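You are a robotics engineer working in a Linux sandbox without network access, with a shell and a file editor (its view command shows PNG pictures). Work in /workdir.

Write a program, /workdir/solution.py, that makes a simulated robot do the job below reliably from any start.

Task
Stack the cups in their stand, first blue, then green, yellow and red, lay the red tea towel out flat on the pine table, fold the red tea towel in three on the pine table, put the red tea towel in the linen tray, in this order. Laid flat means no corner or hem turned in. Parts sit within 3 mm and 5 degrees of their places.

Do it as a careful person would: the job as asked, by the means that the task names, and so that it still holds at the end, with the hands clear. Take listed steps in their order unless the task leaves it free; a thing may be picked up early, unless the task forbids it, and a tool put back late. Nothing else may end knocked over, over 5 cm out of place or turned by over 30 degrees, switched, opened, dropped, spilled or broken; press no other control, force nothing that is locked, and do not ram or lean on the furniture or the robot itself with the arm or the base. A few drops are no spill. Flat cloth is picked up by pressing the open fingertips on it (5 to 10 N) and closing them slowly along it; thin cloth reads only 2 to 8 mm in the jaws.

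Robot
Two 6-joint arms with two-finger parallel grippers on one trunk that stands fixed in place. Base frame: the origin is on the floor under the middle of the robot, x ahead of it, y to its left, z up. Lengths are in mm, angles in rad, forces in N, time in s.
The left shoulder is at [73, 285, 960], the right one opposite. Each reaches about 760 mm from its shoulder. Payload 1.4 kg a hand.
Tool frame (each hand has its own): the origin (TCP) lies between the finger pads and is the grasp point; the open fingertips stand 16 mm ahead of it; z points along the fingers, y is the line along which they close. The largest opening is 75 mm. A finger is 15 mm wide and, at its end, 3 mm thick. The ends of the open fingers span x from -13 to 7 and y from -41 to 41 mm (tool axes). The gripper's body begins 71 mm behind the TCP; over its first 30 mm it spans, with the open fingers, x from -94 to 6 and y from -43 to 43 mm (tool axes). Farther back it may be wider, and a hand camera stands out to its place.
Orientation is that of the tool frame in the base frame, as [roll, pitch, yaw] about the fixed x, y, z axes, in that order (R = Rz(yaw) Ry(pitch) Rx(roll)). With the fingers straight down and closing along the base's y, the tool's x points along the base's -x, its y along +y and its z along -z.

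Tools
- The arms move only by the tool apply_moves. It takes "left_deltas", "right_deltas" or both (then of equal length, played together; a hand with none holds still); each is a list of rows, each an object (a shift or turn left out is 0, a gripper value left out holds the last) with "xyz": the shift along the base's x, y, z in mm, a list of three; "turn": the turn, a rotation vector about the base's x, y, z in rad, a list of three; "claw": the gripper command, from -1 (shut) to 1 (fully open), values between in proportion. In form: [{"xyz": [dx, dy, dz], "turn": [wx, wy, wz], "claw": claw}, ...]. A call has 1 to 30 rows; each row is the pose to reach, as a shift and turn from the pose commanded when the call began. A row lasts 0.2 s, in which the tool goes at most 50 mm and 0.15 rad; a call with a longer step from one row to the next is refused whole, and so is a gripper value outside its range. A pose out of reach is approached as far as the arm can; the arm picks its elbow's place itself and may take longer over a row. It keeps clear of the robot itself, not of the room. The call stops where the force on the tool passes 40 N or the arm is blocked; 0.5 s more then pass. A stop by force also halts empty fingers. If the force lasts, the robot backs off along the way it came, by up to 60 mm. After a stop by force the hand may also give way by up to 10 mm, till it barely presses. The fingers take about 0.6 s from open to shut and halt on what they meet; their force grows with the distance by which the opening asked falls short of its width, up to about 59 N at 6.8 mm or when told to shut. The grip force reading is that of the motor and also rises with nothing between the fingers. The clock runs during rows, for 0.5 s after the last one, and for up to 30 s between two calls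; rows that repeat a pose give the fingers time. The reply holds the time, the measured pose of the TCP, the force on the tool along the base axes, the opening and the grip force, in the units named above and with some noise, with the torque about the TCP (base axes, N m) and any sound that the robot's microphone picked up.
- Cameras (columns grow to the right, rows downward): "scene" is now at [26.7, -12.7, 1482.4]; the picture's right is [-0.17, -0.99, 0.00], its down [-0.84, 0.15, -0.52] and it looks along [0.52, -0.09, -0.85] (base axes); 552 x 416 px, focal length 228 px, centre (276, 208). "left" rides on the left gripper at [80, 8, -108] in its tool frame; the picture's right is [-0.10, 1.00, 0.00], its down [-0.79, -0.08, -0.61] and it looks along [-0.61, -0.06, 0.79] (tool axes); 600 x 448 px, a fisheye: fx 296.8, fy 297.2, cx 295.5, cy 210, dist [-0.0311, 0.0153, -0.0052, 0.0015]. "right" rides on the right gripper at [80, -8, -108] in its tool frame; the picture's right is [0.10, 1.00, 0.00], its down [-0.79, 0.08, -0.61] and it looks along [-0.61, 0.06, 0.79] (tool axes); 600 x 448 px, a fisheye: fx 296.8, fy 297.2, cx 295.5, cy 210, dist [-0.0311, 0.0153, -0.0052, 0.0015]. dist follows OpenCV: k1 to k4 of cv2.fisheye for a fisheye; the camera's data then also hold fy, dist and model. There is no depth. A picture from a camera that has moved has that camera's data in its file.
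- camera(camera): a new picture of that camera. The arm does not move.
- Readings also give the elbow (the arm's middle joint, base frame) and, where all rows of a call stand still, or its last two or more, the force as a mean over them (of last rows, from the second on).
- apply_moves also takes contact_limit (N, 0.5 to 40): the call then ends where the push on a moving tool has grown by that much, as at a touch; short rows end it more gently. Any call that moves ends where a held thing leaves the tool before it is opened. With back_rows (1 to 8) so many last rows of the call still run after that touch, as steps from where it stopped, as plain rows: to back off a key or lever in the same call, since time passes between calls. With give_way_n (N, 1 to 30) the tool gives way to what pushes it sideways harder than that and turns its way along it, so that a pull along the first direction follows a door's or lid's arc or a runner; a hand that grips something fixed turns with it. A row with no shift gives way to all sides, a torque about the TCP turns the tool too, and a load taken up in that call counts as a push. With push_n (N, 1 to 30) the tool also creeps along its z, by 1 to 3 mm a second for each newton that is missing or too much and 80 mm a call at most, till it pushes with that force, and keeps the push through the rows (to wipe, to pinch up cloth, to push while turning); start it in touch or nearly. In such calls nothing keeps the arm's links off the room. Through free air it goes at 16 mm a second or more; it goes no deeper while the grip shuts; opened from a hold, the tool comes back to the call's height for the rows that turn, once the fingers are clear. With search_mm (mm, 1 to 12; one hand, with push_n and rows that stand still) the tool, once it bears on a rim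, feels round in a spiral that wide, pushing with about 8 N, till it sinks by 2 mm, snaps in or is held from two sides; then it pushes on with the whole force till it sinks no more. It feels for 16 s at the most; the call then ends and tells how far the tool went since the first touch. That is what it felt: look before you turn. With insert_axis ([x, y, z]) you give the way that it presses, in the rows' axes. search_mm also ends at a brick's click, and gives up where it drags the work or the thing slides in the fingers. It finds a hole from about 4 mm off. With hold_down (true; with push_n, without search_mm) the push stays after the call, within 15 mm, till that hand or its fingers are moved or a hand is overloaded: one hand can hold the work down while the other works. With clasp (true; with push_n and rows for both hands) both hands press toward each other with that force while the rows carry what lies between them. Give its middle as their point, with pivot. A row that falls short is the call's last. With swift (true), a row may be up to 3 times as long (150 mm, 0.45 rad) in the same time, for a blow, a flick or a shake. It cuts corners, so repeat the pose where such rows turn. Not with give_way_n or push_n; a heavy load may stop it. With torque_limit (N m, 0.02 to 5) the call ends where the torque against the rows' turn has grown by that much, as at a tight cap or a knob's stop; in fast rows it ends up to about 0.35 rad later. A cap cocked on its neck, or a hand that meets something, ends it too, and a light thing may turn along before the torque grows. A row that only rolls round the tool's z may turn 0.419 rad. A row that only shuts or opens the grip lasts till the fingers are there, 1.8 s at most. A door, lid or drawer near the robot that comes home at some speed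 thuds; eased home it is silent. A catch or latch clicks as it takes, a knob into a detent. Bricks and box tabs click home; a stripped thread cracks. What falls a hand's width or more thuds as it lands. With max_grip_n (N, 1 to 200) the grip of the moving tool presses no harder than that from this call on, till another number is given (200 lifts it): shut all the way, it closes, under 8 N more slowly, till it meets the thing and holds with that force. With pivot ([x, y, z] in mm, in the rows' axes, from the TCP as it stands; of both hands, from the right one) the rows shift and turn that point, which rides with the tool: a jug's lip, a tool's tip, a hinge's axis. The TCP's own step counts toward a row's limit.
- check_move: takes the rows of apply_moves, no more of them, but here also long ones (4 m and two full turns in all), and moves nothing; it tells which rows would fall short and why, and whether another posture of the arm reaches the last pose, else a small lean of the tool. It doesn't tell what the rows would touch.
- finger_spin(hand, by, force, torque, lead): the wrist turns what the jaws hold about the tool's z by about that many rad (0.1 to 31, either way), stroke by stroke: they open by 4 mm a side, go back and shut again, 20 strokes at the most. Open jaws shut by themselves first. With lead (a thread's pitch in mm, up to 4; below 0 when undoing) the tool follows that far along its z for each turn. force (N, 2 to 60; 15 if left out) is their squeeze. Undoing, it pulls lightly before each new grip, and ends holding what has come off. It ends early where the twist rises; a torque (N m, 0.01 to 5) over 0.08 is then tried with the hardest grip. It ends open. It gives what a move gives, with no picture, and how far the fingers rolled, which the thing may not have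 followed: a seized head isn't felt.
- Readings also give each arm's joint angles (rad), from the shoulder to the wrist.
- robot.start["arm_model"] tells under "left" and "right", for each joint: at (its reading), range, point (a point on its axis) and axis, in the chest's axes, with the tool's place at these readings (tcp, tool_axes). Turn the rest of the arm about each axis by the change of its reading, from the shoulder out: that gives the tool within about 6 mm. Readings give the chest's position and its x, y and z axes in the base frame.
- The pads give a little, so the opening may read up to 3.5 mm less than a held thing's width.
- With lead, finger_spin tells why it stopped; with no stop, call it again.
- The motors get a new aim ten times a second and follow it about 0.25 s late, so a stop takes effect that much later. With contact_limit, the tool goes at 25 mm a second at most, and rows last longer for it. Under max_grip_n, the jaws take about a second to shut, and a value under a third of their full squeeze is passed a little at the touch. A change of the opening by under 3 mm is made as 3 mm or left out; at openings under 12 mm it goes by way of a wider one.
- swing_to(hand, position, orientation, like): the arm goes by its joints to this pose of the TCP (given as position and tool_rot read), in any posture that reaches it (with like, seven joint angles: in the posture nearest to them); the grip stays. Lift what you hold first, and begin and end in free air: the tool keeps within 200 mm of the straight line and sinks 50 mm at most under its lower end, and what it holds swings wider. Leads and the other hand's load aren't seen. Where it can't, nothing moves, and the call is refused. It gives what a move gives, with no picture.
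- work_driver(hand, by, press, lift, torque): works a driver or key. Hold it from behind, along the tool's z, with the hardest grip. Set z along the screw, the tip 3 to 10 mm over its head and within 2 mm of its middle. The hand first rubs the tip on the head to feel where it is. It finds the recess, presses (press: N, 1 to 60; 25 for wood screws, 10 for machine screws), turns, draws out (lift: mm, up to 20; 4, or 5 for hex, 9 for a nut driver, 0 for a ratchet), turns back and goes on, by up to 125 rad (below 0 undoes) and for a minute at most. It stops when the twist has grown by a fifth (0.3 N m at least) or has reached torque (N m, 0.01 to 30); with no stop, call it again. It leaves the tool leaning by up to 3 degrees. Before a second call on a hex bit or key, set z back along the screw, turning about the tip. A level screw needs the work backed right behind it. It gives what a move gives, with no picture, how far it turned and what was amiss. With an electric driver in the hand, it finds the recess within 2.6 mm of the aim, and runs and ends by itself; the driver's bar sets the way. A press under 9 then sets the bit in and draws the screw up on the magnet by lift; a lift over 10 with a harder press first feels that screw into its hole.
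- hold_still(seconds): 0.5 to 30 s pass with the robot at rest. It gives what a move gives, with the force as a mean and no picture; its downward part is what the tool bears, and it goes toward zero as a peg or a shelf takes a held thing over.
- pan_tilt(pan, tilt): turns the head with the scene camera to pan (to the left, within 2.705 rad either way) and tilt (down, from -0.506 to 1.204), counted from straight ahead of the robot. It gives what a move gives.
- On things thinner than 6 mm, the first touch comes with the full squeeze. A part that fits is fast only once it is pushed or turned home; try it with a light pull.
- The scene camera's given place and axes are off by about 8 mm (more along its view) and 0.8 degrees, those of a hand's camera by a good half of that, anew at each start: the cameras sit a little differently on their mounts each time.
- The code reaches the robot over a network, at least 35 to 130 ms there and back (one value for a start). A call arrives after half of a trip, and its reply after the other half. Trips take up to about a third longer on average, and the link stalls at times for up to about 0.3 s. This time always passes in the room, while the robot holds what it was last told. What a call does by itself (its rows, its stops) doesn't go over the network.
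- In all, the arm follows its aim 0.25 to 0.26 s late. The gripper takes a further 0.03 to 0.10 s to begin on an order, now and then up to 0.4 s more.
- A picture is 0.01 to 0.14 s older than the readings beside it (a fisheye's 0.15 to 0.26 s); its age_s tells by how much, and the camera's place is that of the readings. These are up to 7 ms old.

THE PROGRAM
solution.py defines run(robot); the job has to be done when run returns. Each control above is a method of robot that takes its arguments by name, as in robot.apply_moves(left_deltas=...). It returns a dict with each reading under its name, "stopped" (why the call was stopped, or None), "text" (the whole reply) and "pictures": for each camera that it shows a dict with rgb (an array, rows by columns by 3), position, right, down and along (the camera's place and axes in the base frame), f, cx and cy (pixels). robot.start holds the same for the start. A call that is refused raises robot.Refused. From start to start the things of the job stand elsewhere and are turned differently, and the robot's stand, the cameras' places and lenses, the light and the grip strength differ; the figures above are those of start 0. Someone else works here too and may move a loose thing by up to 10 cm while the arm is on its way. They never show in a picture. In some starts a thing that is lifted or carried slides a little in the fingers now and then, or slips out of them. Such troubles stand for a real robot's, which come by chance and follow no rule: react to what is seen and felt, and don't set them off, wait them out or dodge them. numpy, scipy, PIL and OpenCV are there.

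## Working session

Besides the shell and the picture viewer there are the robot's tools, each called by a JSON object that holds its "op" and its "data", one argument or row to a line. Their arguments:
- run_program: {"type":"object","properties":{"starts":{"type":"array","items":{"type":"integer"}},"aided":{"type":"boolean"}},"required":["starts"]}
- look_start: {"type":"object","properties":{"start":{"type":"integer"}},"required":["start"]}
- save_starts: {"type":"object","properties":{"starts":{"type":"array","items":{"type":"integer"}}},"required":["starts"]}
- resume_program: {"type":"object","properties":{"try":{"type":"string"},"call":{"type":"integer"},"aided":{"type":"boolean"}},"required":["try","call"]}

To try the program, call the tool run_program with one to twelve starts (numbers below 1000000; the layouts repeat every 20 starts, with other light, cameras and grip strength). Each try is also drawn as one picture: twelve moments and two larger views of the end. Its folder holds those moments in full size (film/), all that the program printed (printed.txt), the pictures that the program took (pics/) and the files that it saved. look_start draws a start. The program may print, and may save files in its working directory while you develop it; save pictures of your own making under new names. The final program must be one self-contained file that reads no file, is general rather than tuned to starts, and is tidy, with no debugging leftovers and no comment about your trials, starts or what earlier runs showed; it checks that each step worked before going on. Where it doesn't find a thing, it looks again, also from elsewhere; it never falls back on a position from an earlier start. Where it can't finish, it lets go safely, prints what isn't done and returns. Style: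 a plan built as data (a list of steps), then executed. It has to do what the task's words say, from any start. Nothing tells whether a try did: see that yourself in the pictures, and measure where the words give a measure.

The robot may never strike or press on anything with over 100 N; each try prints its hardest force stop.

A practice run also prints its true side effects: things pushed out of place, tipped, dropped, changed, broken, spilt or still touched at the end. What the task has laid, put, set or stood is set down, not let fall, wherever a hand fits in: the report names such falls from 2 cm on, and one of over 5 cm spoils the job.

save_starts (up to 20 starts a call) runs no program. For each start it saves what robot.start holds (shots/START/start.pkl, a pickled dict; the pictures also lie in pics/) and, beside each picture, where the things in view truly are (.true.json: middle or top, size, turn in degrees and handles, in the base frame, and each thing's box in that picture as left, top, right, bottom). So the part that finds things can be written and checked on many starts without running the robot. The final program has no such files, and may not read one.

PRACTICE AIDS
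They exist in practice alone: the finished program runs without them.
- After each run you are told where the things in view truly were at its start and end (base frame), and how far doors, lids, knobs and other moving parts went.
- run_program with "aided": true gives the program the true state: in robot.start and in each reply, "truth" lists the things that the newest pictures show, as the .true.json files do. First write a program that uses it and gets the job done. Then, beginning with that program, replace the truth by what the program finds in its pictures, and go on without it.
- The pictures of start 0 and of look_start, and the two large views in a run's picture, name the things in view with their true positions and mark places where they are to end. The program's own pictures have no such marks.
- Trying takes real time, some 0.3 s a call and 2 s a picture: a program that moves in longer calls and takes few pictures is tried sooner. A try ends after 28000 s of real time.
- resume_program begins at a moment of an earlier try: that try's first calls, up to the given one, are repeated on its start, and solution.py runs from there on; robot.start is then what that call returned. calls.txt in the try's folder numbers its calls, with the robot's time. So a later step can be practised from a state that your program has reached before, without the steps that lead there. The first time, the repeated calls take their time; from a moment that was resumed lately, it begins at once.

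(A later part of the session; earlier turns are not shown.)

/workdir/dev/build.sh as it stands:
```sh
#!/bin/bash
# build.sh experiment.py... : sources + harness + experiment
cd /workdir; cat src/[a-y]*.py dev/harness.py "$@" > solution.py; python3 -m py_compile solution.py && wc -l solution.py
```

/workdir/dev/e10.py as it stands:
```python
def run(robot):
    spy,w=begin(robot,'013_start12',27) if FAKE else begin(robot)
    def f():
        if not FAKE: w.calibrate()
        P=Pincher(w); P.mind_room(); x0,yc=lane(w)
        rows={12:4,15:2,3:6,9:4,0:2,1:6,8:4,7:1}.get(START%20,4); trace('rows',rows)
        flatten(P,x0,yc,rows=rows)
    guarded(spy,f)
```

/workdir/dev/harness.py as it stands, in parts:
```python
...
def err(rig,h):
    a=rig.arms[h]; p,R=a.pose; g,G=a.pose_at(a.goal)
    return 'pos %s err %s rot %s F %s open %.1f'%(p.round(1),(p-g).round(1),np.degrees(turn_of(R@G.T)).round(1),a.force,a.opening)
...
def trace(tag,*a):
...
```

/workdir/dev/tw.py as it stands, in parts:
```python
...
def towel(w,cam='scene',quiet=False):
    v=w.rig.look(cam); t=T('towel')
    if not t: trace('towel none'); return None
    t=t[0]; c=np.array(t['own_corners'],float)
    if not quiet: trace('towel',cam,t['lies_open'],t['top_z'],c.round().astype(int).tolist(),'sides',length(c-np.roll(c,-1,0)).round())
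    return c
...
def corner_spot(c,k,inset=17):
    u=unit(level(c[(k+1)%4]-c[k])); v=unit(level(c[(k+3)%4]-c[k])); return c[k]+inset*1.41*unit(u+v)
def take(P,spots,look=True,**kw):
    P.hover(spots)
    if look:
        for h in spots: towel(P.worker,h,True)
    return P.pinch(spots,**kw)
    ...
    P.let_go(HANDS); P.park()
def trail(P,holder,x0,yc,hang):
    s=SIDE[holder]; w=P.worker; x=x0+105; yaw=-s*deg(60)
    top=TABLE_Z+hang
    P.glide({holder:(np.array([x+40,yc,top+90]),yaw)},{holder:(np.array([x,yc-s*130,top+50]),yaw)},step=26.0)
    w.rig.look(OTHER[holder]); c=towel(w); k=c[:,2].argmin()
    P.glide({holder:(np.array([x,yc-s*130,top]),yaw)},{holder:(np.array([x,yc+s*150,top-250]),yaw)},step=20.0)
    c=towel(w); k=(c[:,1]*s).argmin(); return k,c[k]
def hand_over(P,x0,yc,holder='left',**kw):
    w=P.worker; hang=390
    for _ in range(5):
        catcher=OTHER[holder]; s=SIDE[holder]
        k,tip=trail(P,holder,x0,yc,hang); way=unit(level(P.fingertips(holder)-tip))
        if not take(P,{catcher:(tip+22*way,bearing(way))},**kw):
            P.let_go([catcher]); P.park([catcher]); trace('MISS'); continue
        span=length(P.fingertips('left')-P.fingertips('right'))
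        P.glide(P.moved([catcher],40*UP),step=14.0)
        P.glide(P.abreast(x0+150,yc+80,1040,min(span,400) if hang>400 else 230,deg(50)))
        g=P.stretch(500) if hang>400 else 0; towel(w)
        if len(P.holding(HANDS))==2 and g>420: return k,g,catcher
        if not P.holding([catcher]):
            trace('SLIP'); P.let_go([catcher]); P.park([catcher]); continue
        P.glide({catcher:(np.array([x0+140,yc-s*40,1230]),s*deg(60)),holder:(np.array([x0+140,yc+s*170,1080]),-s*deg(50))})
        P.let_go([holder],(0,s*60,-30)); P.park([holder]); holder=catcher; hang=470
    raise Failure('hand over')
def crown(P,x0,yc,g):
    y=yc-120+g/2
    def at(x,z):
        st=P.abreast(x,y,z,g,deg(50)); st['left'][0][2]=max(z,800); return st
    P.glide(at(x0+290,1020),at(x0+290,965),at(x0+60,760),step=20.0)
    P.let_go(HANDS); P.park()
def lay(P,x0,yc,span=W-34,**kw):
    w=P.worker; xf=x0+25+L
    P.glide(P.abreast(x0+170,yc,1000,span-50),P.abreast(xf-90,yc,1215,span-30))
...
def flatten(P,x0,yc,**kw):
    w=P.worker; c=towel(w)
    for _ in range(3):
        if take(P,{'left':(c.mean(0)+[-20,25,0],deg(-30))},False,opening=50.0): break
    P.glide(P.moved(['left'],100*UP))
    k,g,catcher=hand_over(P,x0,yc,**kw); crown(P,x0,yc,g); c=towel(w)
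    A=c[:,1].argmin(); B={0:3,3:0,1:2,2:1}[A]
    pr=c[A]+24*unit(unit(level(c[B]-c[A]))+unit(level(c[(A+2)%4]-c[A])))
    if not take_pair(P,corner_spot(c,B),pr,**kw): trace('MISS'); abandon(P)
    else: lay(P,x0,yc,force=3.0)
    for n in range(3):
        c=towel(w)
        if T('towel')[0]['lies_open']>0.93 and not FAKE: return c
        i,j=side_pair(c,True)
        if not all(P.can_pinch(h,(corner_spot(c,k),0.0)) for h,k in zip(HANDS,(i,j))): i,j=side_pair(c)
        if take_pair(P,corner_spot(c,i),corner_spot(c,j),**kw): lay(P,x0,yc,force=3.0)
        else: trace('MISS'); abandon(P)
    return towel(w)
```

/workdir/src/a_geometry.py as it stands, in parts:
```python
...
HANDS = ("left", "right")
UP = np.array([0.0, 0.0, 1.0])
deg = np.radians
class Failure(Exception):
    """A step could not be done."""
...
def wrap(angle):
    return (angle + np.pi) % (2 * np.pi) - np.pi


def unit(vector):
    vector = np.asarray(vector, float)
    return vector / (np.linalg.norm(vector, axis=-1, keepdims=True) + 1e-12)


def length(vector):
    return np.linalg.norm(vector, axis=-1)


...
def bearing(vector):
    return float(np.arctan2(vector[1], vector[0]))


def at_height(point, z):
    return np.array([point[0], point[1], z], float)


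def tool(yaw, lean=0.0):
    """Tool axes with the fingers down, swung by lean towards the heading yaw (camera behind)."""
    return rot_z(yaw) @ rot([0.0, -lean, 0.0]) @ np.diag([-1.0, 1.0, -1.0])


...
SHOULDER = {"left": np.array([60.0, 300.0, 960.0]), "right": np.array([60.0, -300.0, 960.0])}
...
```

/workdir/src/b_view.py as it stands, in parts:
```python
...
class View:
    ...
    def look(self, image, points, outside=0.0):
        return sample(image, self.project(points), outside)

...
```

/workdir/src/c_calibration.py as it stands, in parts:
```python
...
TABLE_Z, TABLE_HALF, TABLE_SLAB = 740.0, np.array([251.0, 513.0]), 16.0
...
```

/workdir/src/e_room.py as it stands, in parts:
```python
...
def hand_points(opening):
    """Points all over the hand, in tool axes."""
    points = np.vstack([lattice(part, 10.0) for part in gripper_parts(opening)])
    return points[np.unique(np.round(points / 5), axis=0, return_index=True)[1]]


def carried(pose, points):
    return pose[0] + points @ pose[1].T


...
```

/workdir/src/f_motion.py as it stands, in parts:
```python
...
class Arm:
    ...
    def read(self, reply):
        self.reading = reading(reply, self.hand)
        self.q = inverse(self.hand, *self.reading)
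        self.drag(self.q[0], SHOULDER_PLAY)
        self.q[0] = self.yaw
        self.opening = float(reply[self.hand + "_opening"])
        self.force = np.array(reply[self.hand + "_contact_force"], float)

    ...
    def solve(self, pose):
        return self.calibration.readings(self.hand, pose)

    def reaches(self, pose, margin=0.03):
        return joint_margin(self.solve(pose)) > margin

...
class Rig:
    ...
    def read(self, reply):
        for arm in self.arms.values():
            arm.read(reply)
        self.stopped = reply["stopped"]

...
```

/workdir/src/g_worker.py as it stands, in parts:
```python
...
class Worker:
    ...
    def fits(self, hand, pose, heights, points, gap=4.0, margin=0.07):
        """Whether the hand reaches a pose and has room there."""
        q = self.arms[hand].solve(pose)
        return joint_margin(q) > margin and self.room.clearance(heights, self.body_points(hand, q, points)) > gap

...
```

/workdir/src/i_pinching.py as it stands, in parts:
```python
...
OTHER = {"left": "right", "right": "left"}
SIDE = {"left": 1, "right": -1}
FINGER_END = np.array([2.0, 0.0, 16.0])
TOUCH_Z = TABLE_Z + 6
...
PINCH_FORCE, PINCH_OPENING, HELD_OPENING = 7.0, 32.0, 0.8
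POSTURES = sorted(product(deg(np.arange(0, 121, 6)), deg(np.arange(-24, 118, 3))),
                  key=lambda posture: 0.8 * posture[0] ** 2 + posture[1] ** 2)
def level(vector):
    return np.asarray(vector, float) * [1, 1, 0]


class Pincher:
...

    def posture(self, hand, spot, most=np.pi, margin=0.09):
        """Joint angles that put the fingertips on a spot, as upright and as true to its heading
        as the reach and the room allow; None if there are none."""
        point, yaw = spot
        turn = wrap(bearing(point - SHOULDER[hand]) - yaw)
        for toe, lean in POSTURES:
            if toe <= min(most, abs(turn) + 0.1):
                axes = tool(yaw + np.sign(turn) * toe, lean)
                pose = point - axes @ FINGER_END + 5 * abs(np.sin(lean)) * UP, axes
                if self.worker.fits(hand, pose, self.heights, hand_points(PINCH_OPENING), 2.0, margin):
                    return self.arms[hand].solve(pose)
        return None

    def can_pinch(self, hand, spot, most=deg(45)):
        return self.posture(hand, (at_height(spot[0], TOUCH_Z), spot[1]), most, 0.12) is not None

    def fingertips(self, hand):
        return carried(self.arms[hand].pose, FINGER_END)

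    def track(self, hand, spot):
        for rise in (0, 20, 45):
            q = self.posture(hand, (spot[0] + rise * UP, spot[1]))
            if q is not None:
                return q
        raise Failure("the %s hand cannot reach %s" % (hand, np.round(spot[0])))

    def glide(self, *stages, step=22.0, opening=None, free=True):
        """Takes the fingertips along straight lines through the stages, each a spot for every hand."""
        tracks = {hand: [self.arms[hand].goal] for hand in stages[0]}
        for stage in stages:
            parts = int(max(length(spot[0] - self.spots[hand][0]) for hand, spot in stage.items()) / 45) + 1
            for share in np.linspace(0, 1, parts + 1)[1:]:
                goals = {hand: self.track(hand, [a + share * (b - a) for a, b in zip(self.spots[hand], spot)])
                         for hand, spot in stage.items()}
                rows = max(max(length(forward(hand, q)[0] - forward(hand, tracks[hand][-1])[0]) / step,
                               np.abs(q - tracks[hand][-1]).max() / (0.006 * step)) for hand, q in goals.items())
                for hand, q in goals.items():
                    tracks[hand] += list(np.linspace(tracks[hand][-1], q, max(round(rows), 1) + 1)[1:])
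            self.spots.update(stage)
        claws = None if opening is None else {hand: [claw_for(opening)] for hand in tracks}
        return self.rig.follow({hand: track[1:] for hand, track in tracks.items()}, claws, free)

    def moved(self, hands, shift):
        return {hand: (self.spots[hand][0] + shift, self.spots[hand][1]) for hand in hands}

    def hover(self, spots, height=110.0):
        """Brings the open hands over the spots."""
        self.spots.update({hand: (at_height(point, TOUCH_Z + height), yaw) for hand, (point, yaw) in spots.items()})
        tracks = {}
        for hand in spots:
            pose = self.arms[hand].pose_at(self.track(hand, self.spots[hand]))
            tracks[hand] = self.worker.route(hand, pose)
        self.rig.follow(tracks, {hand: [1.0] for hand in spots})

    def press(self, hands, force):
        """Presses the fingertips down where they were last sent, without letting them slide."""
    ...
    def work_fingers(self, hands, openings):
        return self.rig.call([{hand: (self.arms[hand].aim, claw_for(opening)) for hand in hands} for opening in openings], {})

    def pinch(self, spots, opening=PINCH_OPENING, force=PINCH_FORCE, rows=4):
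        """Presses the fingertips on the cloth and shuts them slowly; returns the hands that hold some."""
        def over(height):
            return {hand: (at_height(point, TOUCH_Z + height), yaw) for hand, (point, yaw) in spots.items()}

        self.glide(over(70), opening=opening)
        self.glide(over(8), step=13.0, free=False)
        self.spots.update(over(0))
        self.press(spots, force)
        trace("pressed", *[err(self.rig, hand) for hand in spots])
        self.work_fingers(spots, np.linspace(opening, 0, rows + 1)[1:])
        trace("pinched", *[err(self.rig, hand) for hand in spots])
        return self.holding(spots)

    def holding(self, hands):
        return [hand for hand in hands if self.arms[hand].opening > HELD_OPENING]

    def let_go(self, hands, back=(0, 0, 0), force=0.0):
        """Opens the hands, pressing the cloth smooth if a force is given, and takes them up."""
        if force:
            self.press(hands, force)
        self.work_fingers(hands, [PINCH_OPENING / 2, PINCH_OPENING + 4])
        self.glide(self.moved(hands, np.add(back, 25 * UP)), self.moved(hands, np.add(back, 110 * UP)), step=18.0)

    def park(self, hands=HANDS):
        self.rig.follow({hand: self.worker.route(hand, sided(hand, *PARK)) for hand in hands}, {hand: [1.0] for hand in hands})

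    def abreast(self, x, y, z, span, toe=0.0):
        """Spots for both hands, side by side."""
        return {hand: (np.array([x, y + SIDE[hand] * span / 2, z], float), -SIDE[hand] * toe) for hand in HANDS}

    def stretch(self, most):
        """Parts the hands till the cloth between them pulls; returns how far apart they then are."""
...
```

{"op": "run_program", "data": {
  "starts": [12,15,3,9,1,8],
  "aided": true
}}

```text
start 12: the program ran to its end; ended at 208 s after 120 calls; force stops 0; side effects: tea towel is still touched; picture: runs/019_start12/film.png
truly, at the start (base frame, mm): wire cup stand middle [591.0, -405.0, 815.0], turned -130.0 degrees; stacking cup middle [394.0, -458.0, 771.0], turned 178.0 degrees; stacking cup middle [433.0, -557.0, 763.0], turned -59.0 degrees; stacking cup middle [471.0, -247.0, 763.0], turned -6.0 degrees; stacking cup middle [268.0, -424.0, 771.0], turned -37.0 degrees; red tea towel middle [498.0, -63.0, 760.0], its own corners [[489.0, 31.0, 746.0], [443.0, -110.0, 742.0], [501.0, -166.0, 755.0], [566.0, -4.0, 741.0]], 22% lying open; pine table top [464.0, -70.0, 740.0], turned -90.0 degrees; linen tray top [430.0, 295.0, 746.0], turned -90.0 degrees; draining board middle [344.0, -425.0, 744.0], turned -90.0 degrees; linen tray middle [430.0, 295.0, 757.0], turned -90.0 degrees
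truly, at the end (base frame, mm): wire cup stand middle [591.0, -405.0, 815.0], turned -130.0 degrees; stacking cup middle [394.0, -458.0, 771.0], turned 178.0 degrees; stacking cup middle [471.0, -247.0, 763.0], turned -6.0 degrees; red tea towel middle [332.0, 57.0, 836.0], its own corners [[279.0, 197.0, 790.0], [380.0, -39.0, 793.0], [329.0, -55.0, 1026.0], [432.0, 153.0, 741.0]], 23% lying open; pine table top [464.0, -70.0, 740.0], turned -90.0 degrees; linen tray top [430.0, 295.0, 746.0], turned -90.0 degrees; door lever middle [139.0, 722.0, 1021.0], turned to -0.0 degrees (shut 0.0, open 40.0); linen tray middle [430.0, 295.0, 757.0], turned -90.0 degrees
truly, parts that move: door lever turns from 0 (shut) to 40 (open) degrees: -0 at the start, -0 to -0 on the way, -0 at the end
FAIL hand over

start 15: the program ran to its end; ended at 188 s after 129 calls; force stops 0; side effects: tea towel is still touched; picture: runs/019_start15/film.png
truly, at the start (base frame, mm): wire cup stand middle [598.0, -401.0, 815.0], turned 129.0 degrees; stacking cup middle [402.0, -449.0, 771.0], turned -156.0 degrees; stacking cup middle [271.0, -555.0, 766.0], turned -144.0 degrees; stacking cup middle [466.0, -239.0, 763.0], turned 6.0 degrees; stacking cup middle [329.0, -239.0, 763.0], turned -136.0 degrees; red tea towel middle [452.0, -44.0, 760.0], its own corners [[437.0, 51.0, 741.0], [412.0, -96.0, 741.0], [447.0, -139.0, 749.0], [540.0, 33.0, 741.0]], 22% lying open; pine table top [464.0, -70.0, 740.0], turned -90.0 degrees; linen tray top [430.0, 295.0, 746.0], turned -90.0 degrees; draining board middle [350.0, -434.0, 744.0], turned -89.0 degrees; linen tray middle [430.0, 295.0, 757.0], turned -90.0 degrees
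truly, at the end (base frame, mm): stacking cup middle [271.0, -555.0, 766.0], turned -144.0 degrees; stacking cup middle [466.0, -239.0, 763.0], turned 6.0 degrees; stacking cup middle [329.0, -239.0, 763.0], turned -136.0 degrees; red tea towel middle [282.0, 89.0, 788.0], its own corners [[321.0, 188.0, 762.0], [265.0, -35.0, 741.0], [341.0, -63.0, 741.0], [339.0, 167.0, 744.0]], 25% lying open; pine table top [464.0, -70.0, 740.0], turned -90.0 degrees; linen tray top [430.0, 295.0, 746.0], turned -90.0 degrees; linen tray middle [430.0, 295.0, 757.0], turned -90.0 degrees; draining board middle [350.0, -434.0, 744.0], turned -89.0 degrees
truly, parts that move: door lever turns from 0 (shut) to 40 (open) degrees: -0 at the start, -0 to -0 on the way, -0 at the end
FAIL hand over

start 3: the program ran to its end; ended at 205 s after 128 calls; force stops 0; side effects: tea towel is still touched; picture: runs/019_start3/film.png
truly, at the start (base frame, mm): wire cup stand middle [585.0, -213.0, 815.0], turned 6.0 degrees; stacking cup middle [626.0, -438.0, 763.0], turned 98.0 degrees; stacking cup middle [317.0, -261.0, 771.0], turned 91.0 degrees; stacking cup middle [393.0, -275.0, 771.0], turned 79.0 degrees; stacking cup middle [342.0, -465.0, 766.0], turned -150.0 degrees; red tea towel middle [465.0, 46.0, 759.0], its own corners [[496.0, 134.0, 742.0], [419.0, 9.0, 741.0], [422.0, -50.0, 750.0], [565.0, 83.0, 741.0]], 21% lying open; linen tray top [480.0, 395.0, 746.0], turned -90.0 degrees; draining board middle [385.0, -348.0, 744.0], turned -93.0 degrees
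truly, at the end (base frame, mm): wire cup stand middle [585.0, -213.0, 815.0], turned 6.0 degrees; stacking cup middle [626.0, -438.0, 763.0], turned 98.0 degrees; stacking cup middle [317.0, -261.0, 771.0], turned 91.0 degrees; stacking cup middle [393.0, -275.0, 771.0], turned 79.0 degrees; stacking cup middle [342.0, -465.0, 766.0], turned -150.0 degrees; red tea towel middle [367.0, 140.0, 811.0], its own corners [[336.0, 225.0, 741.0], [363.0, 35.0, 741.0], [407.0, 115.0, 741.0], [405.0, 168.0, 744.0]], 14% lying open; pine table top [515.0, 30.0, 740.0], turned -90.0 degrees; linen tray top [480.0, 395.0, 746.0], turned -90.0 degrees; draining board middle [385.0, -348.0, 744.0], turned -93.0 degrees; linen tray middle [480.0, 395.0, 757.0], turned -90.0 degrees
truly, parts that move: door lever turns from 0 (shut) to 40 (open) degrees: -0 at the start, -0 to -0 on the way, -0 at the end
FAIL hand over

start 9: the program ran to its end; ended at 225 s after 138 calls; force stops 0; side effects: tea towel is still touched; picture: runs/019_start9/film.png
truly, at the start (base frame, mm): wire cup stand middle [539.0, -207.0, 815.0], turned -79.0 degrees; stacking cup middle [617.0, -365.0, 763.0], turned -149.0 degrees; stacking cup middle [279.0, -212.0, 763.0], turned -41.0 degrees; stacking cup middle [371.0, -215.0, 766.0], turned 134.0 degrees; stacking cup middle [294.0, -393.0, 771.0], turned 155.0 degrees; red tea towel middle [443.0, -34.0, 761.0], its own corners [[472.0, 60.0, 741.0], [373.0, -61.0, 742.0], [386.0, -118.0, 759.0], [523.0, -18.0, 741.0]], 21% lying open; pine table top [465.0, 30.0, 740.0], turned -90.0 degrees; linen tray top [430.0, 395.0, 746.0], turned -90.0 degrees; draining board middle [344.0, -333.0, 744.0], turned -84.0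 degrees; linen tray middle [430.0, 395.0, 757.0], turned -90.0 degrees
truly, at the end (base frame, mm): wire cup stand middle [539.0, -207.0, 815.0], turned -79.0 degrees; stacking cup middle [617.0, -365.0, 763.0], turned -149.0 degrees; stacking cup middle [279.0, -212.0, 763.0], turned -41.0 degrees; stacking cup middle [371.0, -215.0, 766.0], turned 134.0 degrees; stacking cup middle [294.0, -393.0, 771.0], turned 155.0 degrees; red tea towel middle [317.0, -126.0, 842.0], its own corners [[358.0, -110.0, 741.0], [242.0, -118.0, 741.0], [292.0, -169.0, 763.0], [388.0, -112.0, 742.0]], 11% lying open; pine table top [465.0, 30.0, 740.0], turned -90.0 degrees; linen tray top [430.0, 395.0, 746.0], turned -90.0 degrees; linen tray middle [430.0, 395.0, 757.0], turned -90.0 degrees; draining board middle [344.0, -333.0, 744.0], turned -84.0 degrees; door lever middle [139.0, 822.0, 1021.0], turned to -0.0 degrees (shut 0.0, open 40.0)
truly, parts that move: door lever turns from 0 (shut) to 40 (open) degrees: -0 at the start, -0 to -0 on the way, -0 at the end
FAIL hand over

start 1: the program ran to its end; ended at 211 s after 129 calls; force stops 1, the hardest at 40 N; side effects: tea towel is still touched; picture: runs/019_start1/film.png
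truly, at the start (base frame, mm): wire cup stand middle [584.0, -292.0, 815.0], turned -85.0 degrees; stacking cup middle [560.0, -541.0, 763.0], turned 75.0 degrees; stacking cup middle [360.0, -438.0, 771.0], turned -97.0 degrees; stacking cup middle [348.0, -219.0, 763.0], turned -78.0 degrees; stacking cup middle [417.0, -575.0, 771.0], turned -61.0 degrees; red tea towel middle [453.0, -111.0, 760.0], its own corners [[510.0, -26.0, 741.0], [383.0, -110.0, 742.0], [388.0, -172.0, 771.0], [549.0, -113.0, 743.0]], 19% lying open; pine table top [514.0, -120.0, 740.0], turned -90.0 degrees; linen tray top [480.0, 245.0, 746.0], turned -90.0 degrees; draining board middle [399.0, -489.0, 744.0], turned -97.0 degrees; linen tray middle [480.0, 245.0, 757.0], turned -90.0 degrees
truly, at the end (base frame, mm): wire cup stand middle [584.0, -292.0, 815.0], turned -85.0 degrees; stacking cup middle [560.0, -541.0, 763.0], turned 75.0 degrees; stacking cup middle [360.0, -438.0, 771.0], turned -97.0 degrees; stacking cup middle [348.0, -219.0, 763.0], turned -78.0 degrees; stacking cup middle [417.0, -575.0, 771.0], turned -61.0 degrees; red tea towel middle [382.0, 115.0, 836.0], its own corners [[417.0, 150.0, 811.0], [314.0, 144.0, 747.0], [319.0, 138.0, 821.0], [429.0, 164.0, 769.0]], 12% lying open; pine table top [514.0, -120.0, 740.0], turned -90.0 degrees; linen tray top [480.0, 245.0, 746.0], turned -90.0 degrees; linen tray middle [480.0, 245.0, 757.0], turned -90.0 degrees; draining board middle [399.0, -489.0, 744.0], turned -97.0 degrees
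truly, parts that move: door lever turns from 0 (shut) to 40 (open) degrees: -0 at the start, -0 to -0 on the way, -0 at the end; door turns from 0 (shut) to 100 (open) degrees: 0 at the start, 0 to 0 on the way, 0 at the end
FAIL hand over

start 8: the program ran to its end; ended at 215 s after 128 calls; force stops 0; side effects: tea towel is still touched; picture: runs/019_start8/film.png
truly, at the start (base frame, mm): wire cup stand middle [548.0, -327.0, 815.0], turned 0.0 degrees; stacking cup middle [508.0, -497.0, 771.0], turned 162.0 degrees; stacking cup middle [362.0, -233.0, 763.0], turned 93.0 degrees; stacking cup middle [406.0, -426.0, 771.0], turned 160.0 degrees; stacking cup middle [392.0, -532.0, 771.0], turned 76.0 degrees; red tea towel middle [476.0, -110.0, 760.0], its own corners [[513.0, -18.0, 741.0], [416.0, -124.0, 741.0], [418.0, -183.0, 761.0], [569.0, -102.0, 742.0]], 19% lying open; pine table top [514.0, -120.0, 740.0], turned -90.0 degrees; linen tray top [480.0, 245.0, 746.0], turned -90.0 degrees; draining board middle [467.0, -494.0, 744.0], turned -100.0 degrees; linen tray middle [480.0, 245.0, 757.0], turned -90.0 degrees
truly, at the end (base frame, mm): wire cup stand middle [548.0, -327.0, 815.0], turned 0.0 degrees; stacking cup middle [508.0, -497.0, 771.0], turned 162.0 degrees; stacking cup middle [362.0, -233.0, 763.0], turned 93.0 degrees; stacking cup middle [406.0, -426.0, 771.0], turned 160.0 degrees; stacking cup middle [392.0, -532.0, 771.0], turned 76.0 degrees; red tea towel middle [377.0, 115.0, 814.0], its own corners [[350.0, 209.0, 776.0], [337.0, 7.0, 745.0], [342.0, 51.0, 744.0], [374.0, 133.0, 741.0]], 17% lying open; pine table top [514.0, -120.0, 740.0], turned -90.0 degrees; linen tray top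 [480.0, 245.0, 746.0], turned -90.0 degrees; linen tray middle [480.0, 245.0, 757.0], turned -90.0 degrees; draining board middle [467.0, -494.0, 744.0], turned -100.0 degrees
truly, parts that move: door lever turns from 0 (shut) to 40 (open) degrees: -0 at the start, -0 to -0 on the way, -0 at the end; door turns from 0 (shut) to 100 (open) degrees: 0 at the start, 0 to 0 on the way, 0 at the end
FAIL hand over
```

```bash
cd /workdir; cat runs/019_start12/trace.txt | cut -c1-200; for s in 15 3 9 1 8; do echo == $s; grep "pinched\|stop\|SLIP\|MISS\|rows" runs/019_start$s/trace.txt | cut -c1-150; done
```

```text
26 25s lane 212.76 -218.0 198.0 0.0
26 25s rows 4
27 25s towel scene 0.22 815.0 [[489, 31, 746], [443, -110, 742], [501, -166, 755], [566, -4, 741]] sides [148.  82. 175.  85.]
31 55s pressed pos [474.3 -34.7 761. ] err [-4.3  1.9 -2.1] rot [0.3 1.  0.2] F [-0.9  2.7 10. ] open 49.9
32 58s pinched pos [473.8 -36.6 761.2] err [-4.8 -0.  -1.9] rot [-0.5  1.3  0.3] F [ 1.5 -1.3  8.9] open 4.6
36 66s towel scene 0.1 1196.0 [[309, -63, 1124], [396, -164, 973], [280, -134, 881], [316, -89, 1033]] sides [201. 151. 163.  95.]
38 71s towel scene 0.2 916.0 [[307, 227, 888], [295, 117, 741], [269, -61, 741], [321, 197, 776]] sides [184. 180. 266. 117.]
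43 79s pressed pos [304.  -63.2 765.5] err [ 29.8 -25.6   3.5] rot [ 1.7 -1.2 -6.8] F [ 0.  -0.1  5.7] open 31.4
44 80s pinched pos [303.7 -62.9 764.9] err [ 29.5 -25.4   2.9] rot [ 1.9 -1.1 -6.9] F [-0.2 -0.9  6. ] open 0.0
48 86s MISS
52 87s towel scene 0.19 916.0 [[307, 228, 888], [296, 118, 741], [270, -63, 741], [321, 198, 776]] sides [184. 183. 268. 117.]
55 88s towel scene 0.19 916.0 [[307, 228, 888], [296, 118, 741], [270, -63, 741], [321, 198, 776]] sides [184. 183. 268. 117.]
62 94s pressed pos [298.7 -64.4 831.2] err [ 0.1 -0.1  0. ] rot [ 0.1 -0.   0. ] F [ 0.   0.3 -0.6] open 32.4
63 95s pinched pos [298.8 -64.5 831.2] err [ 0.2 -0.2  0. ] rot [ 0.1 -0.  -0.1] F [0.8 0.8 0.3] open 0.0
67 103s MISS
70 108s towel scene 0.1 1197.0 [[310, -67, 1124], [372, -162, 956], [295, -186, 866], [316, -92, 1033]] sides [203. 121. 193.  95.]
72 113s towel scene 0.21 919.0 [[310, 223, 890], [289, 15, 742], [285, -107, 741], [324, 195, 776]] sides [256. 122. 307. 118.]
80 126s pressed pos [292.  -60.7 858.3] err [-0.7  0.4  0.3] rot [-0.   0.   0.1] F [1.  0.9 0.3] open 32.4
81 127s pinched pos [292.1 -60.6 858.2] err [-0.6  0.4  0.2] rot [ 0.  -0.   0.2] F [-0.5 -0.1  0. ] open 0.0
85 137s MISS
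88 142s towel scene 0.1 1192.0 [[309, -68, 1119], [371, -164, 951], [289, -183, 861], [315, -94, 1027]] sides [203. 123. 190.  96.]
90 147s towel scene 0.22 918.0 [[310, 224, 889], [292, 31, 742], [273, -113, 747], [323, 196, 776]] sides [243. 145. 314. 117.]
95 155s pressed pos [281.2 -86.9 792.2] err [ 4.1  2.4 30.2] rot [ 0.5  0.1 -0.3] F [0.7 0.  1.2] open 32.4
96 156s pinched pos [279.8 -88.6 790. ] err [ 2.7  0.7 28. ] rot [ 0.1  0.4 -0.4] F [-0.9  0.6  1. ] open 0.0
99 164s MISS
102 169s towel scene 0.1 1192.0 [[310, -72, 1117], [370, -167, 950], [289, -188, 860], [317, -98, 1026]] sides [201. 123. 191.  95.]
104 174s towel scene 0.21 917.0 [[306, 225, 886], [291, 28, 741], [280, -116, 746], [317, 188, 757]] sides [245. 145. 306. 135.]
110 186s pressed pos [271.6 -97.3 774.4] err [-11.7  -5.1  12.4] rot [0.  2.3 0.2] F [ 0.3 -1.2  0. ] open 32.4
111 193s pinched pos [270.6 -97.8 773. ] err [-12.7  -5.6  11. ] rot [-0.1  2.5  0.3] F [ 0.5 -0.3  2.1] open 2.4
114 197s towel scene 0.15 1034.0 [[332, 254, 1004], [309, 103, 776], [330, -63, 961], [347, 242, 874]] sides [274. 249. 318. 131.]
120 208s FAIL hand over
== 15
26 25s rows 2
32 62s pinched pos [441.5 -14.8 761.5] err [ 1.5 -1.5 -0.9] rot [-0.4  0.  -0. ] F [-0.7 -0.2  6.5] open 3.3
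45 88s pinched pos [351.4 -81.6 765.2] err [ 11.9 -22.5   3.2] rot [ 0.6  0.3 -5.8] F [-0.4 -1.4  6.6] open 0.0
49 92s MISS
64 102s pinched pos [363.1 -73.6 852. ] err [ 0.3 -0.4  0.1] rot [ 0.   0.  -0.1] F [ 0.3 -0.2  0.4] open 0.0
68 112s MISS
83 136s pinched pos [363.1 -77.7 851.7] err [ 0.2 -0.7  0.2] rot [-0.  -0.  -0.1] F [-0.2 -1.3 -0.9] open 0.0
88 140s MISS
105 150s pinched pos [363.8 -78.  851.3] err [ 0.3 -0.3  0. ] rot [-0.  -0.  -0.1] F [0.4 0.4 0.6] open 0.0
109 160s MISS
124 183s pinched pos [372.9 -84.1 897.2] err [ 0.3 -0.5 -0.2] rot [-0.   0.  -0.1] F [0.  0.7 0. ] open 0.0
129 188s MISS
== 3
26 25s rows 6
32 54s pinched pos [460.1  62.9 767.4] err [ 2.9 -5.1  5.4] rot [-1.1 -0.7 -0.2] F [-0.9 -0.8 11.2] open 6.6
48 78s pinched pos [435.1 -34.  914.6] err [ 0.4 -0.5 -0.4] rot [ 0.1 -0.  -0.1] F [1.1 1.  0.9] open 0.0
52 86s MISS
67 108s pinched pos [437.7 -30.9 911.8] err [-0.1 -0.8 -0.1] rot [ 0.   0.1 -0.1] F [-1.1 -1.7 -0.1] open 0.0
71 116s MISS
86 138s pinched pos [435.8 -32.4 912.2] err [ 0.3 -0.5 -0.3] rot [ 0.  -0.  -0.1] F [0.6 0.9 0.4] open 0.0
90 146s MISS
105 168s pinched pos [427.1 -39.5 910.2] err [ 0.1 -0.5 -0.3] rot [ 0.  -0.1 -0.1] F [-1.8 -0.8 -0.6] open 0.0
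109 175s MISS
124 198s pinched pos [425.9 -42.2 907.2] err [ 0.1 -0.8 -0.1] rot [ 0.   0.1 -0. ] F [0.5 0.3 0.2] open 0.0
128 205s MISS
== 9
26 26s rows 4
32 59s [stopped] stopped in row 3 (left hand): the held thing left the tool; the commanded pose is now the measured one
33 60s pinched pos [421.2 -15.4 769.4] err [ 0.1 -0.1  0.4] rot [ 0. -0.  0.] F [0.7 0.  1. ] open 12.7
46 86s pinched pos [347.4 -72.  766.9] err [ 2.3 -2.8  4.9] rot [ 0.3  0.  -1.9] F [-1.5 -1.1 10.3] open 1.9
69 124s pinched pos [453.8  38.2 931.2] err [0.2 0.8 0. ] rot [ 0.  -0.   0.1] F [-0.1  0.1  0.3] open 0.0
74 129s MISS
91 142s pinched pos [455.6  36.9 931. ] err [ 0.4  0.5 -0.1] rot [0.  0.1 0.1] F [-2.3  1.5 -0.1] open 0.0
96 153s MISS
112 179s pinched pos [445.6  60.6 929.9] err [ 0.2  0.8 -0.1] rot [-0.   0.   0.1] F [-2.   1.6 -0.9] open 0.0
117 189s MISS
133 214s pinched pos [449.6  58.4 933. ] err [0.3 0.5 0. ] rot [ 0.  -0.   0.1] F [0.3 0.5 0.3] open 0.0
138 225s MISS
== 1
26 25s rows 6
32 58s [stopped] stopped in row 4 (left hand): the force on the tool passed its limit at 40 N (the readings are from after the stop); the commanded po
33 60s pinched pos [438.1 -82.8 771.3] err [ 6.4 -6.7 11.5] rot [-1.7 -1.7  0.1] F [-0.3  0.7  3.4] open 4.4
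49 84s pinched pos [435.8 -11.7 922.4] err [ 0.7 -0.8  0.1] rot [ 0.  -0.  -0.1] F [-1.3 -0.8 -0.4] open 0.0
53 91s MISS
68 114s pinched pos [439.6  -7.3 922.7] err [ 0.5 -0.7  0.1] rot [-0.  -0.1 -0.2] F [0.3 0.1 0.4] open 0.0
72 121s MISS
87 144s pinched pos [436.4 -10.9 923.9] err [ 0.7 -0.5 -0. ] rot [-0.1 -0.1 -0.1] F [ 0.3  0.2 -0.1] open 0.0
91 151s MISS
106 173s pinched pos [440.5  -4.7 924.1] err [ 0.5 -0.5  0.1] rot [-0.   0.  -0.1] F [0.2 0.3 0.9] open 0.0
110 181s MISS
125 203s pinched pos [439.8  -8.1 925.6] err [ 0.8 -0.5  0.2] rot [-0.   0.  -0.1] F [1.  0.7 0.4] open 0.0
129 211s MISS
== 8
26 27s rows 4
32 68s pinched pos [457.4 -82.6 767.9] err [ 0.3 -2.   4.6] rot [-0.4 -0.4 -0.1] F [ 2.3 -2.   9.4] open 4.8
48 91s pinched pos [399.6 -53.  909.7] err [ 0.5 -0.2  0.1] rot [ 0.   0.  -0.1] F [0.2 0.6 0.2] open 0.0
52 99s MISS
67 121s pinched pos [402.8 -58.  906.7] err [ 0.6 -0.1  0. ] rot [ 0.1 -0.  -0.1] F [ 0.3  0.7 -0.2] open 0.0
71 129s MISS
86 150s pinched pos [401.3 -59.  905.4] err [ 0.7 -0.5  0.2] rot [ 0.1 -0.1 -0.2] F [1.  0.6 0.1] open 0.0
90 158s MISS
105 180s pinched pos [396.5 -59.7 905.9] err [ 0.7 -0.5 -0.1] rot [ 0.   0.  -0.2] F [ 0.2 -0.2 -0.1] open 0.0
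109 187s MISS
124 208s pinched pos [397.5 -62.  905.1] err [ 0.8 -0.2  0.3] rot [ 0.  -0.  -0.1] F [0.5 0.6 0.5] open 0.0
128 215s MISS
```

View /workdir/runs/019_start12/film.png

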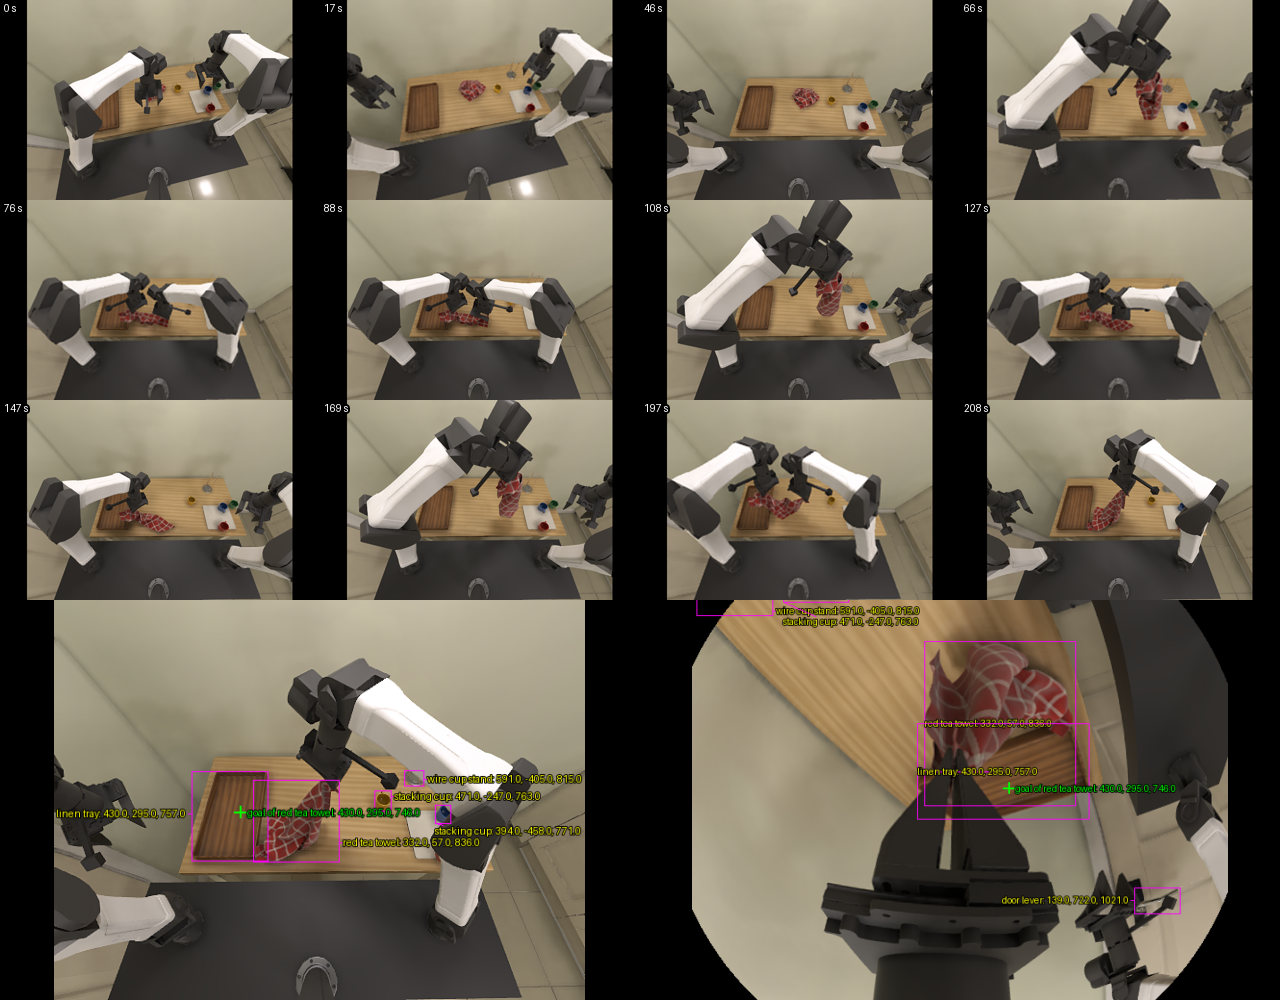

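```bash
cd /workdir; python3 - <<'E'
s=open('/workdir/src/i_pinching.py').read()
s=s.replace('''    def posture(self, hand, spot, most=np.pi, margin=0.09):
        """Joint angles that put the fingertips on a spot, as upright and as true to its heading
        as the reach and the room allow; None if there are none."""
        point, yaw = spot
        turn = wrap(bearing(point - SHOULDER[hand]) - yaw)
        for toe, lean in POSTURES:
            if toe <= min(most, abs(turn) + 0.1):
                axes = tool(yaw + np.sign(turn) * toe, lean)
                pose = point - axes @ FINGER_END + 5 * abs(np.sin(lean)) * UP, axes
                if self.worker.fits(hand, pose, self.heights, hand_points(PINCH_OPENING), 2.0, margin):
                    return self.arms[hand].solve(pose)
        return None

    def can_pinch(self, hand, spot, most=deg(45)):
        return self.posture(hand, (at_height(spot[0], TOUCH_Z), spot[1]), most, 0.12) is not None
''','''    def posture(self, hand, spots, most=np.pi, margin=0.09):
        """Joint angles that put the fingertips on the hand's spot, as upright and as true to its
        heading as the reach, the room and the other hand allow; None if there are none."""
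        point, yaw = spots[hand]
        other = level(spots[OTHER[hand]][0] - point) if OTHER[hand] in spots else np.array([0, -2000.0 * SIDE[hand], 0])
        points = hand_points(PINCH_OPENING)
        for toe, lean in POSTURES:
            if abs(toe) > most:
                continue
            axes = tool(yaw + toe, lean)
            pose = point - axes @ FINGER_END + 5 * abs(np.sin(lean)) * UP, axes
            if (self.arms[hand].reaches(pose, margin)
                    and ((carried(pose, points) - point) @ unit(other)).max() < length(other) / 2 - 14
                    and self.worker.fits(hand, pose, self.heights, points, 2.0, margin)):
                return self.arms[hand].solve(pose)
        return None

    def can_pinch(self, spots, most=deg(45)):
        spots = {hand: (at_height(point, TOUCH_Z), yaw) for hand, (point, yaw) in spots.items()}
        return all(self.posture(hand, spots, most, 0.12) is not None for hand in spots)
''')
s=s.replace('''    def track(self, hand, spot):
        for rise in (0, 20, 45):
            q = self.posture(hand, (spot[0] + rise * UP, spot[1]))
            if q is not None:
                return q
        raise Failure("the %s hand cannot reach %s" % (hand, np.round(spot[0])))
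''','''    def joints(self, hand):
        """Joint angles for the hand's spot, or for one a little above it."""
        point, yaw = self.spots[hand]
        for rise in (0, 20, 45):
            q = self.posture(hand, {**self.spots, hand: (point + rise * UP, yaw)})
            if q is not None:
                return q
        raise Failure("the %s hand cannot reach %s" % (hand, np.round(point)))
''')
s=s.replace('''            for share in np.linspace(0, 1, parts + 1)[1:]:
                goals = {hand: self.track(hand, [a + share * (b - a) for a, b in zip(self.spots[hand], spot)])
                         for hand, spot in stage.items()}
''','''            first = dict(self.spots)
            for share in np.linspace(0, 1, parts + 1)[1:]:
                self.spots.update({hand: tuple(a + share * (b - a) for a, b in zip(first[hand], spot))
                                   for hand, spot in stage.items()})
                goals = {hand: self.joints(hand) for hand in stage}
''').replace("            self.spots.update(stage)\n","")
s=s.replace("self.track(hand, self.spots[hand])","self.joints(hand)")
s=s.replace("product(deg(np.arange(0, 121, 6)),","product(deg(np.arange(-96, 97, 6)),")
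s=s.replace('''    def park(self, hands=HANDS):
''','''    def park(self, hands=HANDS):
        self.spots = {hand: spot for hand, spot in self.spots.items() if hand not in hands}
''')
s=s.replace('''        self.spots.update(over(0))
        self.press(spots, force)
        trace("pressed", *[err(self.rig, hand) for hand in spots])
        self.work_fingers(spots, np.linspace(opening, 0, rows + 1)[1:])
''','''        self.spots.update(over(0))
        for _ in range(3):
            self.press(spots, force)
            trace("pressed", *[err(self.rig, hand) for hand in spots])
            if self.work_fingers(spots, np.linspace(opening, 0, rows + 1)[1:]):
                break
            rows = 1
''')
open('/workdir/src/i_pinching.py','w').write(s)
s=open('/workdir/dev/tw.py').read()
a=s.index('def trail('); b=s.index('def crown(')
s=s[:a]+'''def trail(P,holder,x0,yc,hang):
    s=SIDE[holder]; w=P.worker; x=x0+115; yaw=-s*deg(30)
    top=TABLE_Z+hang
    P.glide({holder:(np.array([x+40,yc,top+90]),yaw)},{holder:(np.array([x,yc-s*130,top+50]),yaw)},step=26.0)
    w.rig.look(OTHER[holder]); c=towel(w); k=c[:,2].argmin()
    P.glide({holder:(np.array([x,yc-s*130,top]),yaw)},{holder:(np.array([x,yc+s*160,top-260]),0.0)},step=20.0)
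    c=towel(w); k=(c[:,1]*s).argmin(); return k,c[k]
def hand_over(P,x0,yc,holder='left',**kw):
    w=P.worker; hang=380
    for _ in range(5):
        catcher=OTHER[holder]; s=SIDE[holder]
        k,tip=trail(P,holder,x0,yc,hang); way=unit(level(P.fingertips(holder)-tip)); span=length(level(P.fingertips(holder)-tip))
        alone=hang<400 or span<210
        if alone:
            P.glide({holder:(at_height(P.spots[holder][0],800),0.0)}); P.let_go([holder]); P.park([holder]); c=towel(w); tip=c[k]
        for n in range(3):
            if take(P,{catcher:(tip+22*way,bearing(way)-s*deg(30))},**kw):
                P.glide(P.moved([catcher],45*UP),step=14.0)
                if P.holding([catcher]): break
            P.let_go([catcher]); trace('MISS'); tip=towel(w,catcher)[k]
        else: raise Failure('no catch')
        if not alone:
            P.glide(P.abreast(x0+150,yc+80,1040,300,deg(20)))
            g=P.stretch(500); towel(w)
            if len(P.holding(HANDS))==2 and g>420: return k,g,catcher
            if not P.holding([catcher]):
                trace('SLIP'); P.let_go([catcher]); P.park([catcher]); continue
            P.glide({catcher:(np.array([x0+140,yc-s*60,1230]),s*deg(20)),holder:(np.array([x0+140,yc+s*190,1080]),0.0)})
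            P.let_go([holder],(0,s*60,-30)); P.park([holder])
        holder=catcher; hang=470
    raise Failure('hand over')
'''+s[b:]
s=s.replace("P.abreast(x,y,z,g,deg(50))","P.abreast(x,y,z,g,deg(20))").replace("False,opening=50.0)","False,opening=50.0,force=1.0,rows=1)")
s=s.replace("all(P.can_pinch(h,(corner_spot(c,k),0.0)) for h,k in zip(HANDS,(i,j)))","P.can_pinch({h:(corner_spot(c,k),0.0) for h,k in zip(HANDS,(i,j))})")
open('/workdir/dev/tw.py','w').write(s)
E
dev/build.sh dev/tw.py dev/e10.py; time python3 dev/fake.py 013_start12 27 19000 | grep -v "pressed\|pinched\|stretch\|towel" | cut -c1-150
```

```text
1867 solution.py
27 0s lane 213.38 -218.0 198.0 0.0
27 0s rows 2
77 87s pair [486.7  12.7 741. ] [311.8 -99.1 741. ] -57.42
85 99s lifted [2.0, 2.0]
91 111s span 354.95
102 134s pair [673.1 113.1 741. ] [ 673.1 -113.1  741. ] 0.0
110 146s lifted [2.0, 2.0]
117 160s span 354.56
128 183s pair [673.1 113.1 741. ] [ 673.1 -113.1  741. ] 0.0
136 195s lifted [2.0, 2.0]
143 208s span 354.56
154 231s pair [673.1 113.1 741. ] [ 673.1 -113.1  741. ] 0.0
162 243s lifted [2.0, 2.0]
169 257s span 354.56

real	0m12.109s
user	0m11.906s
sys	0m0.252s
```

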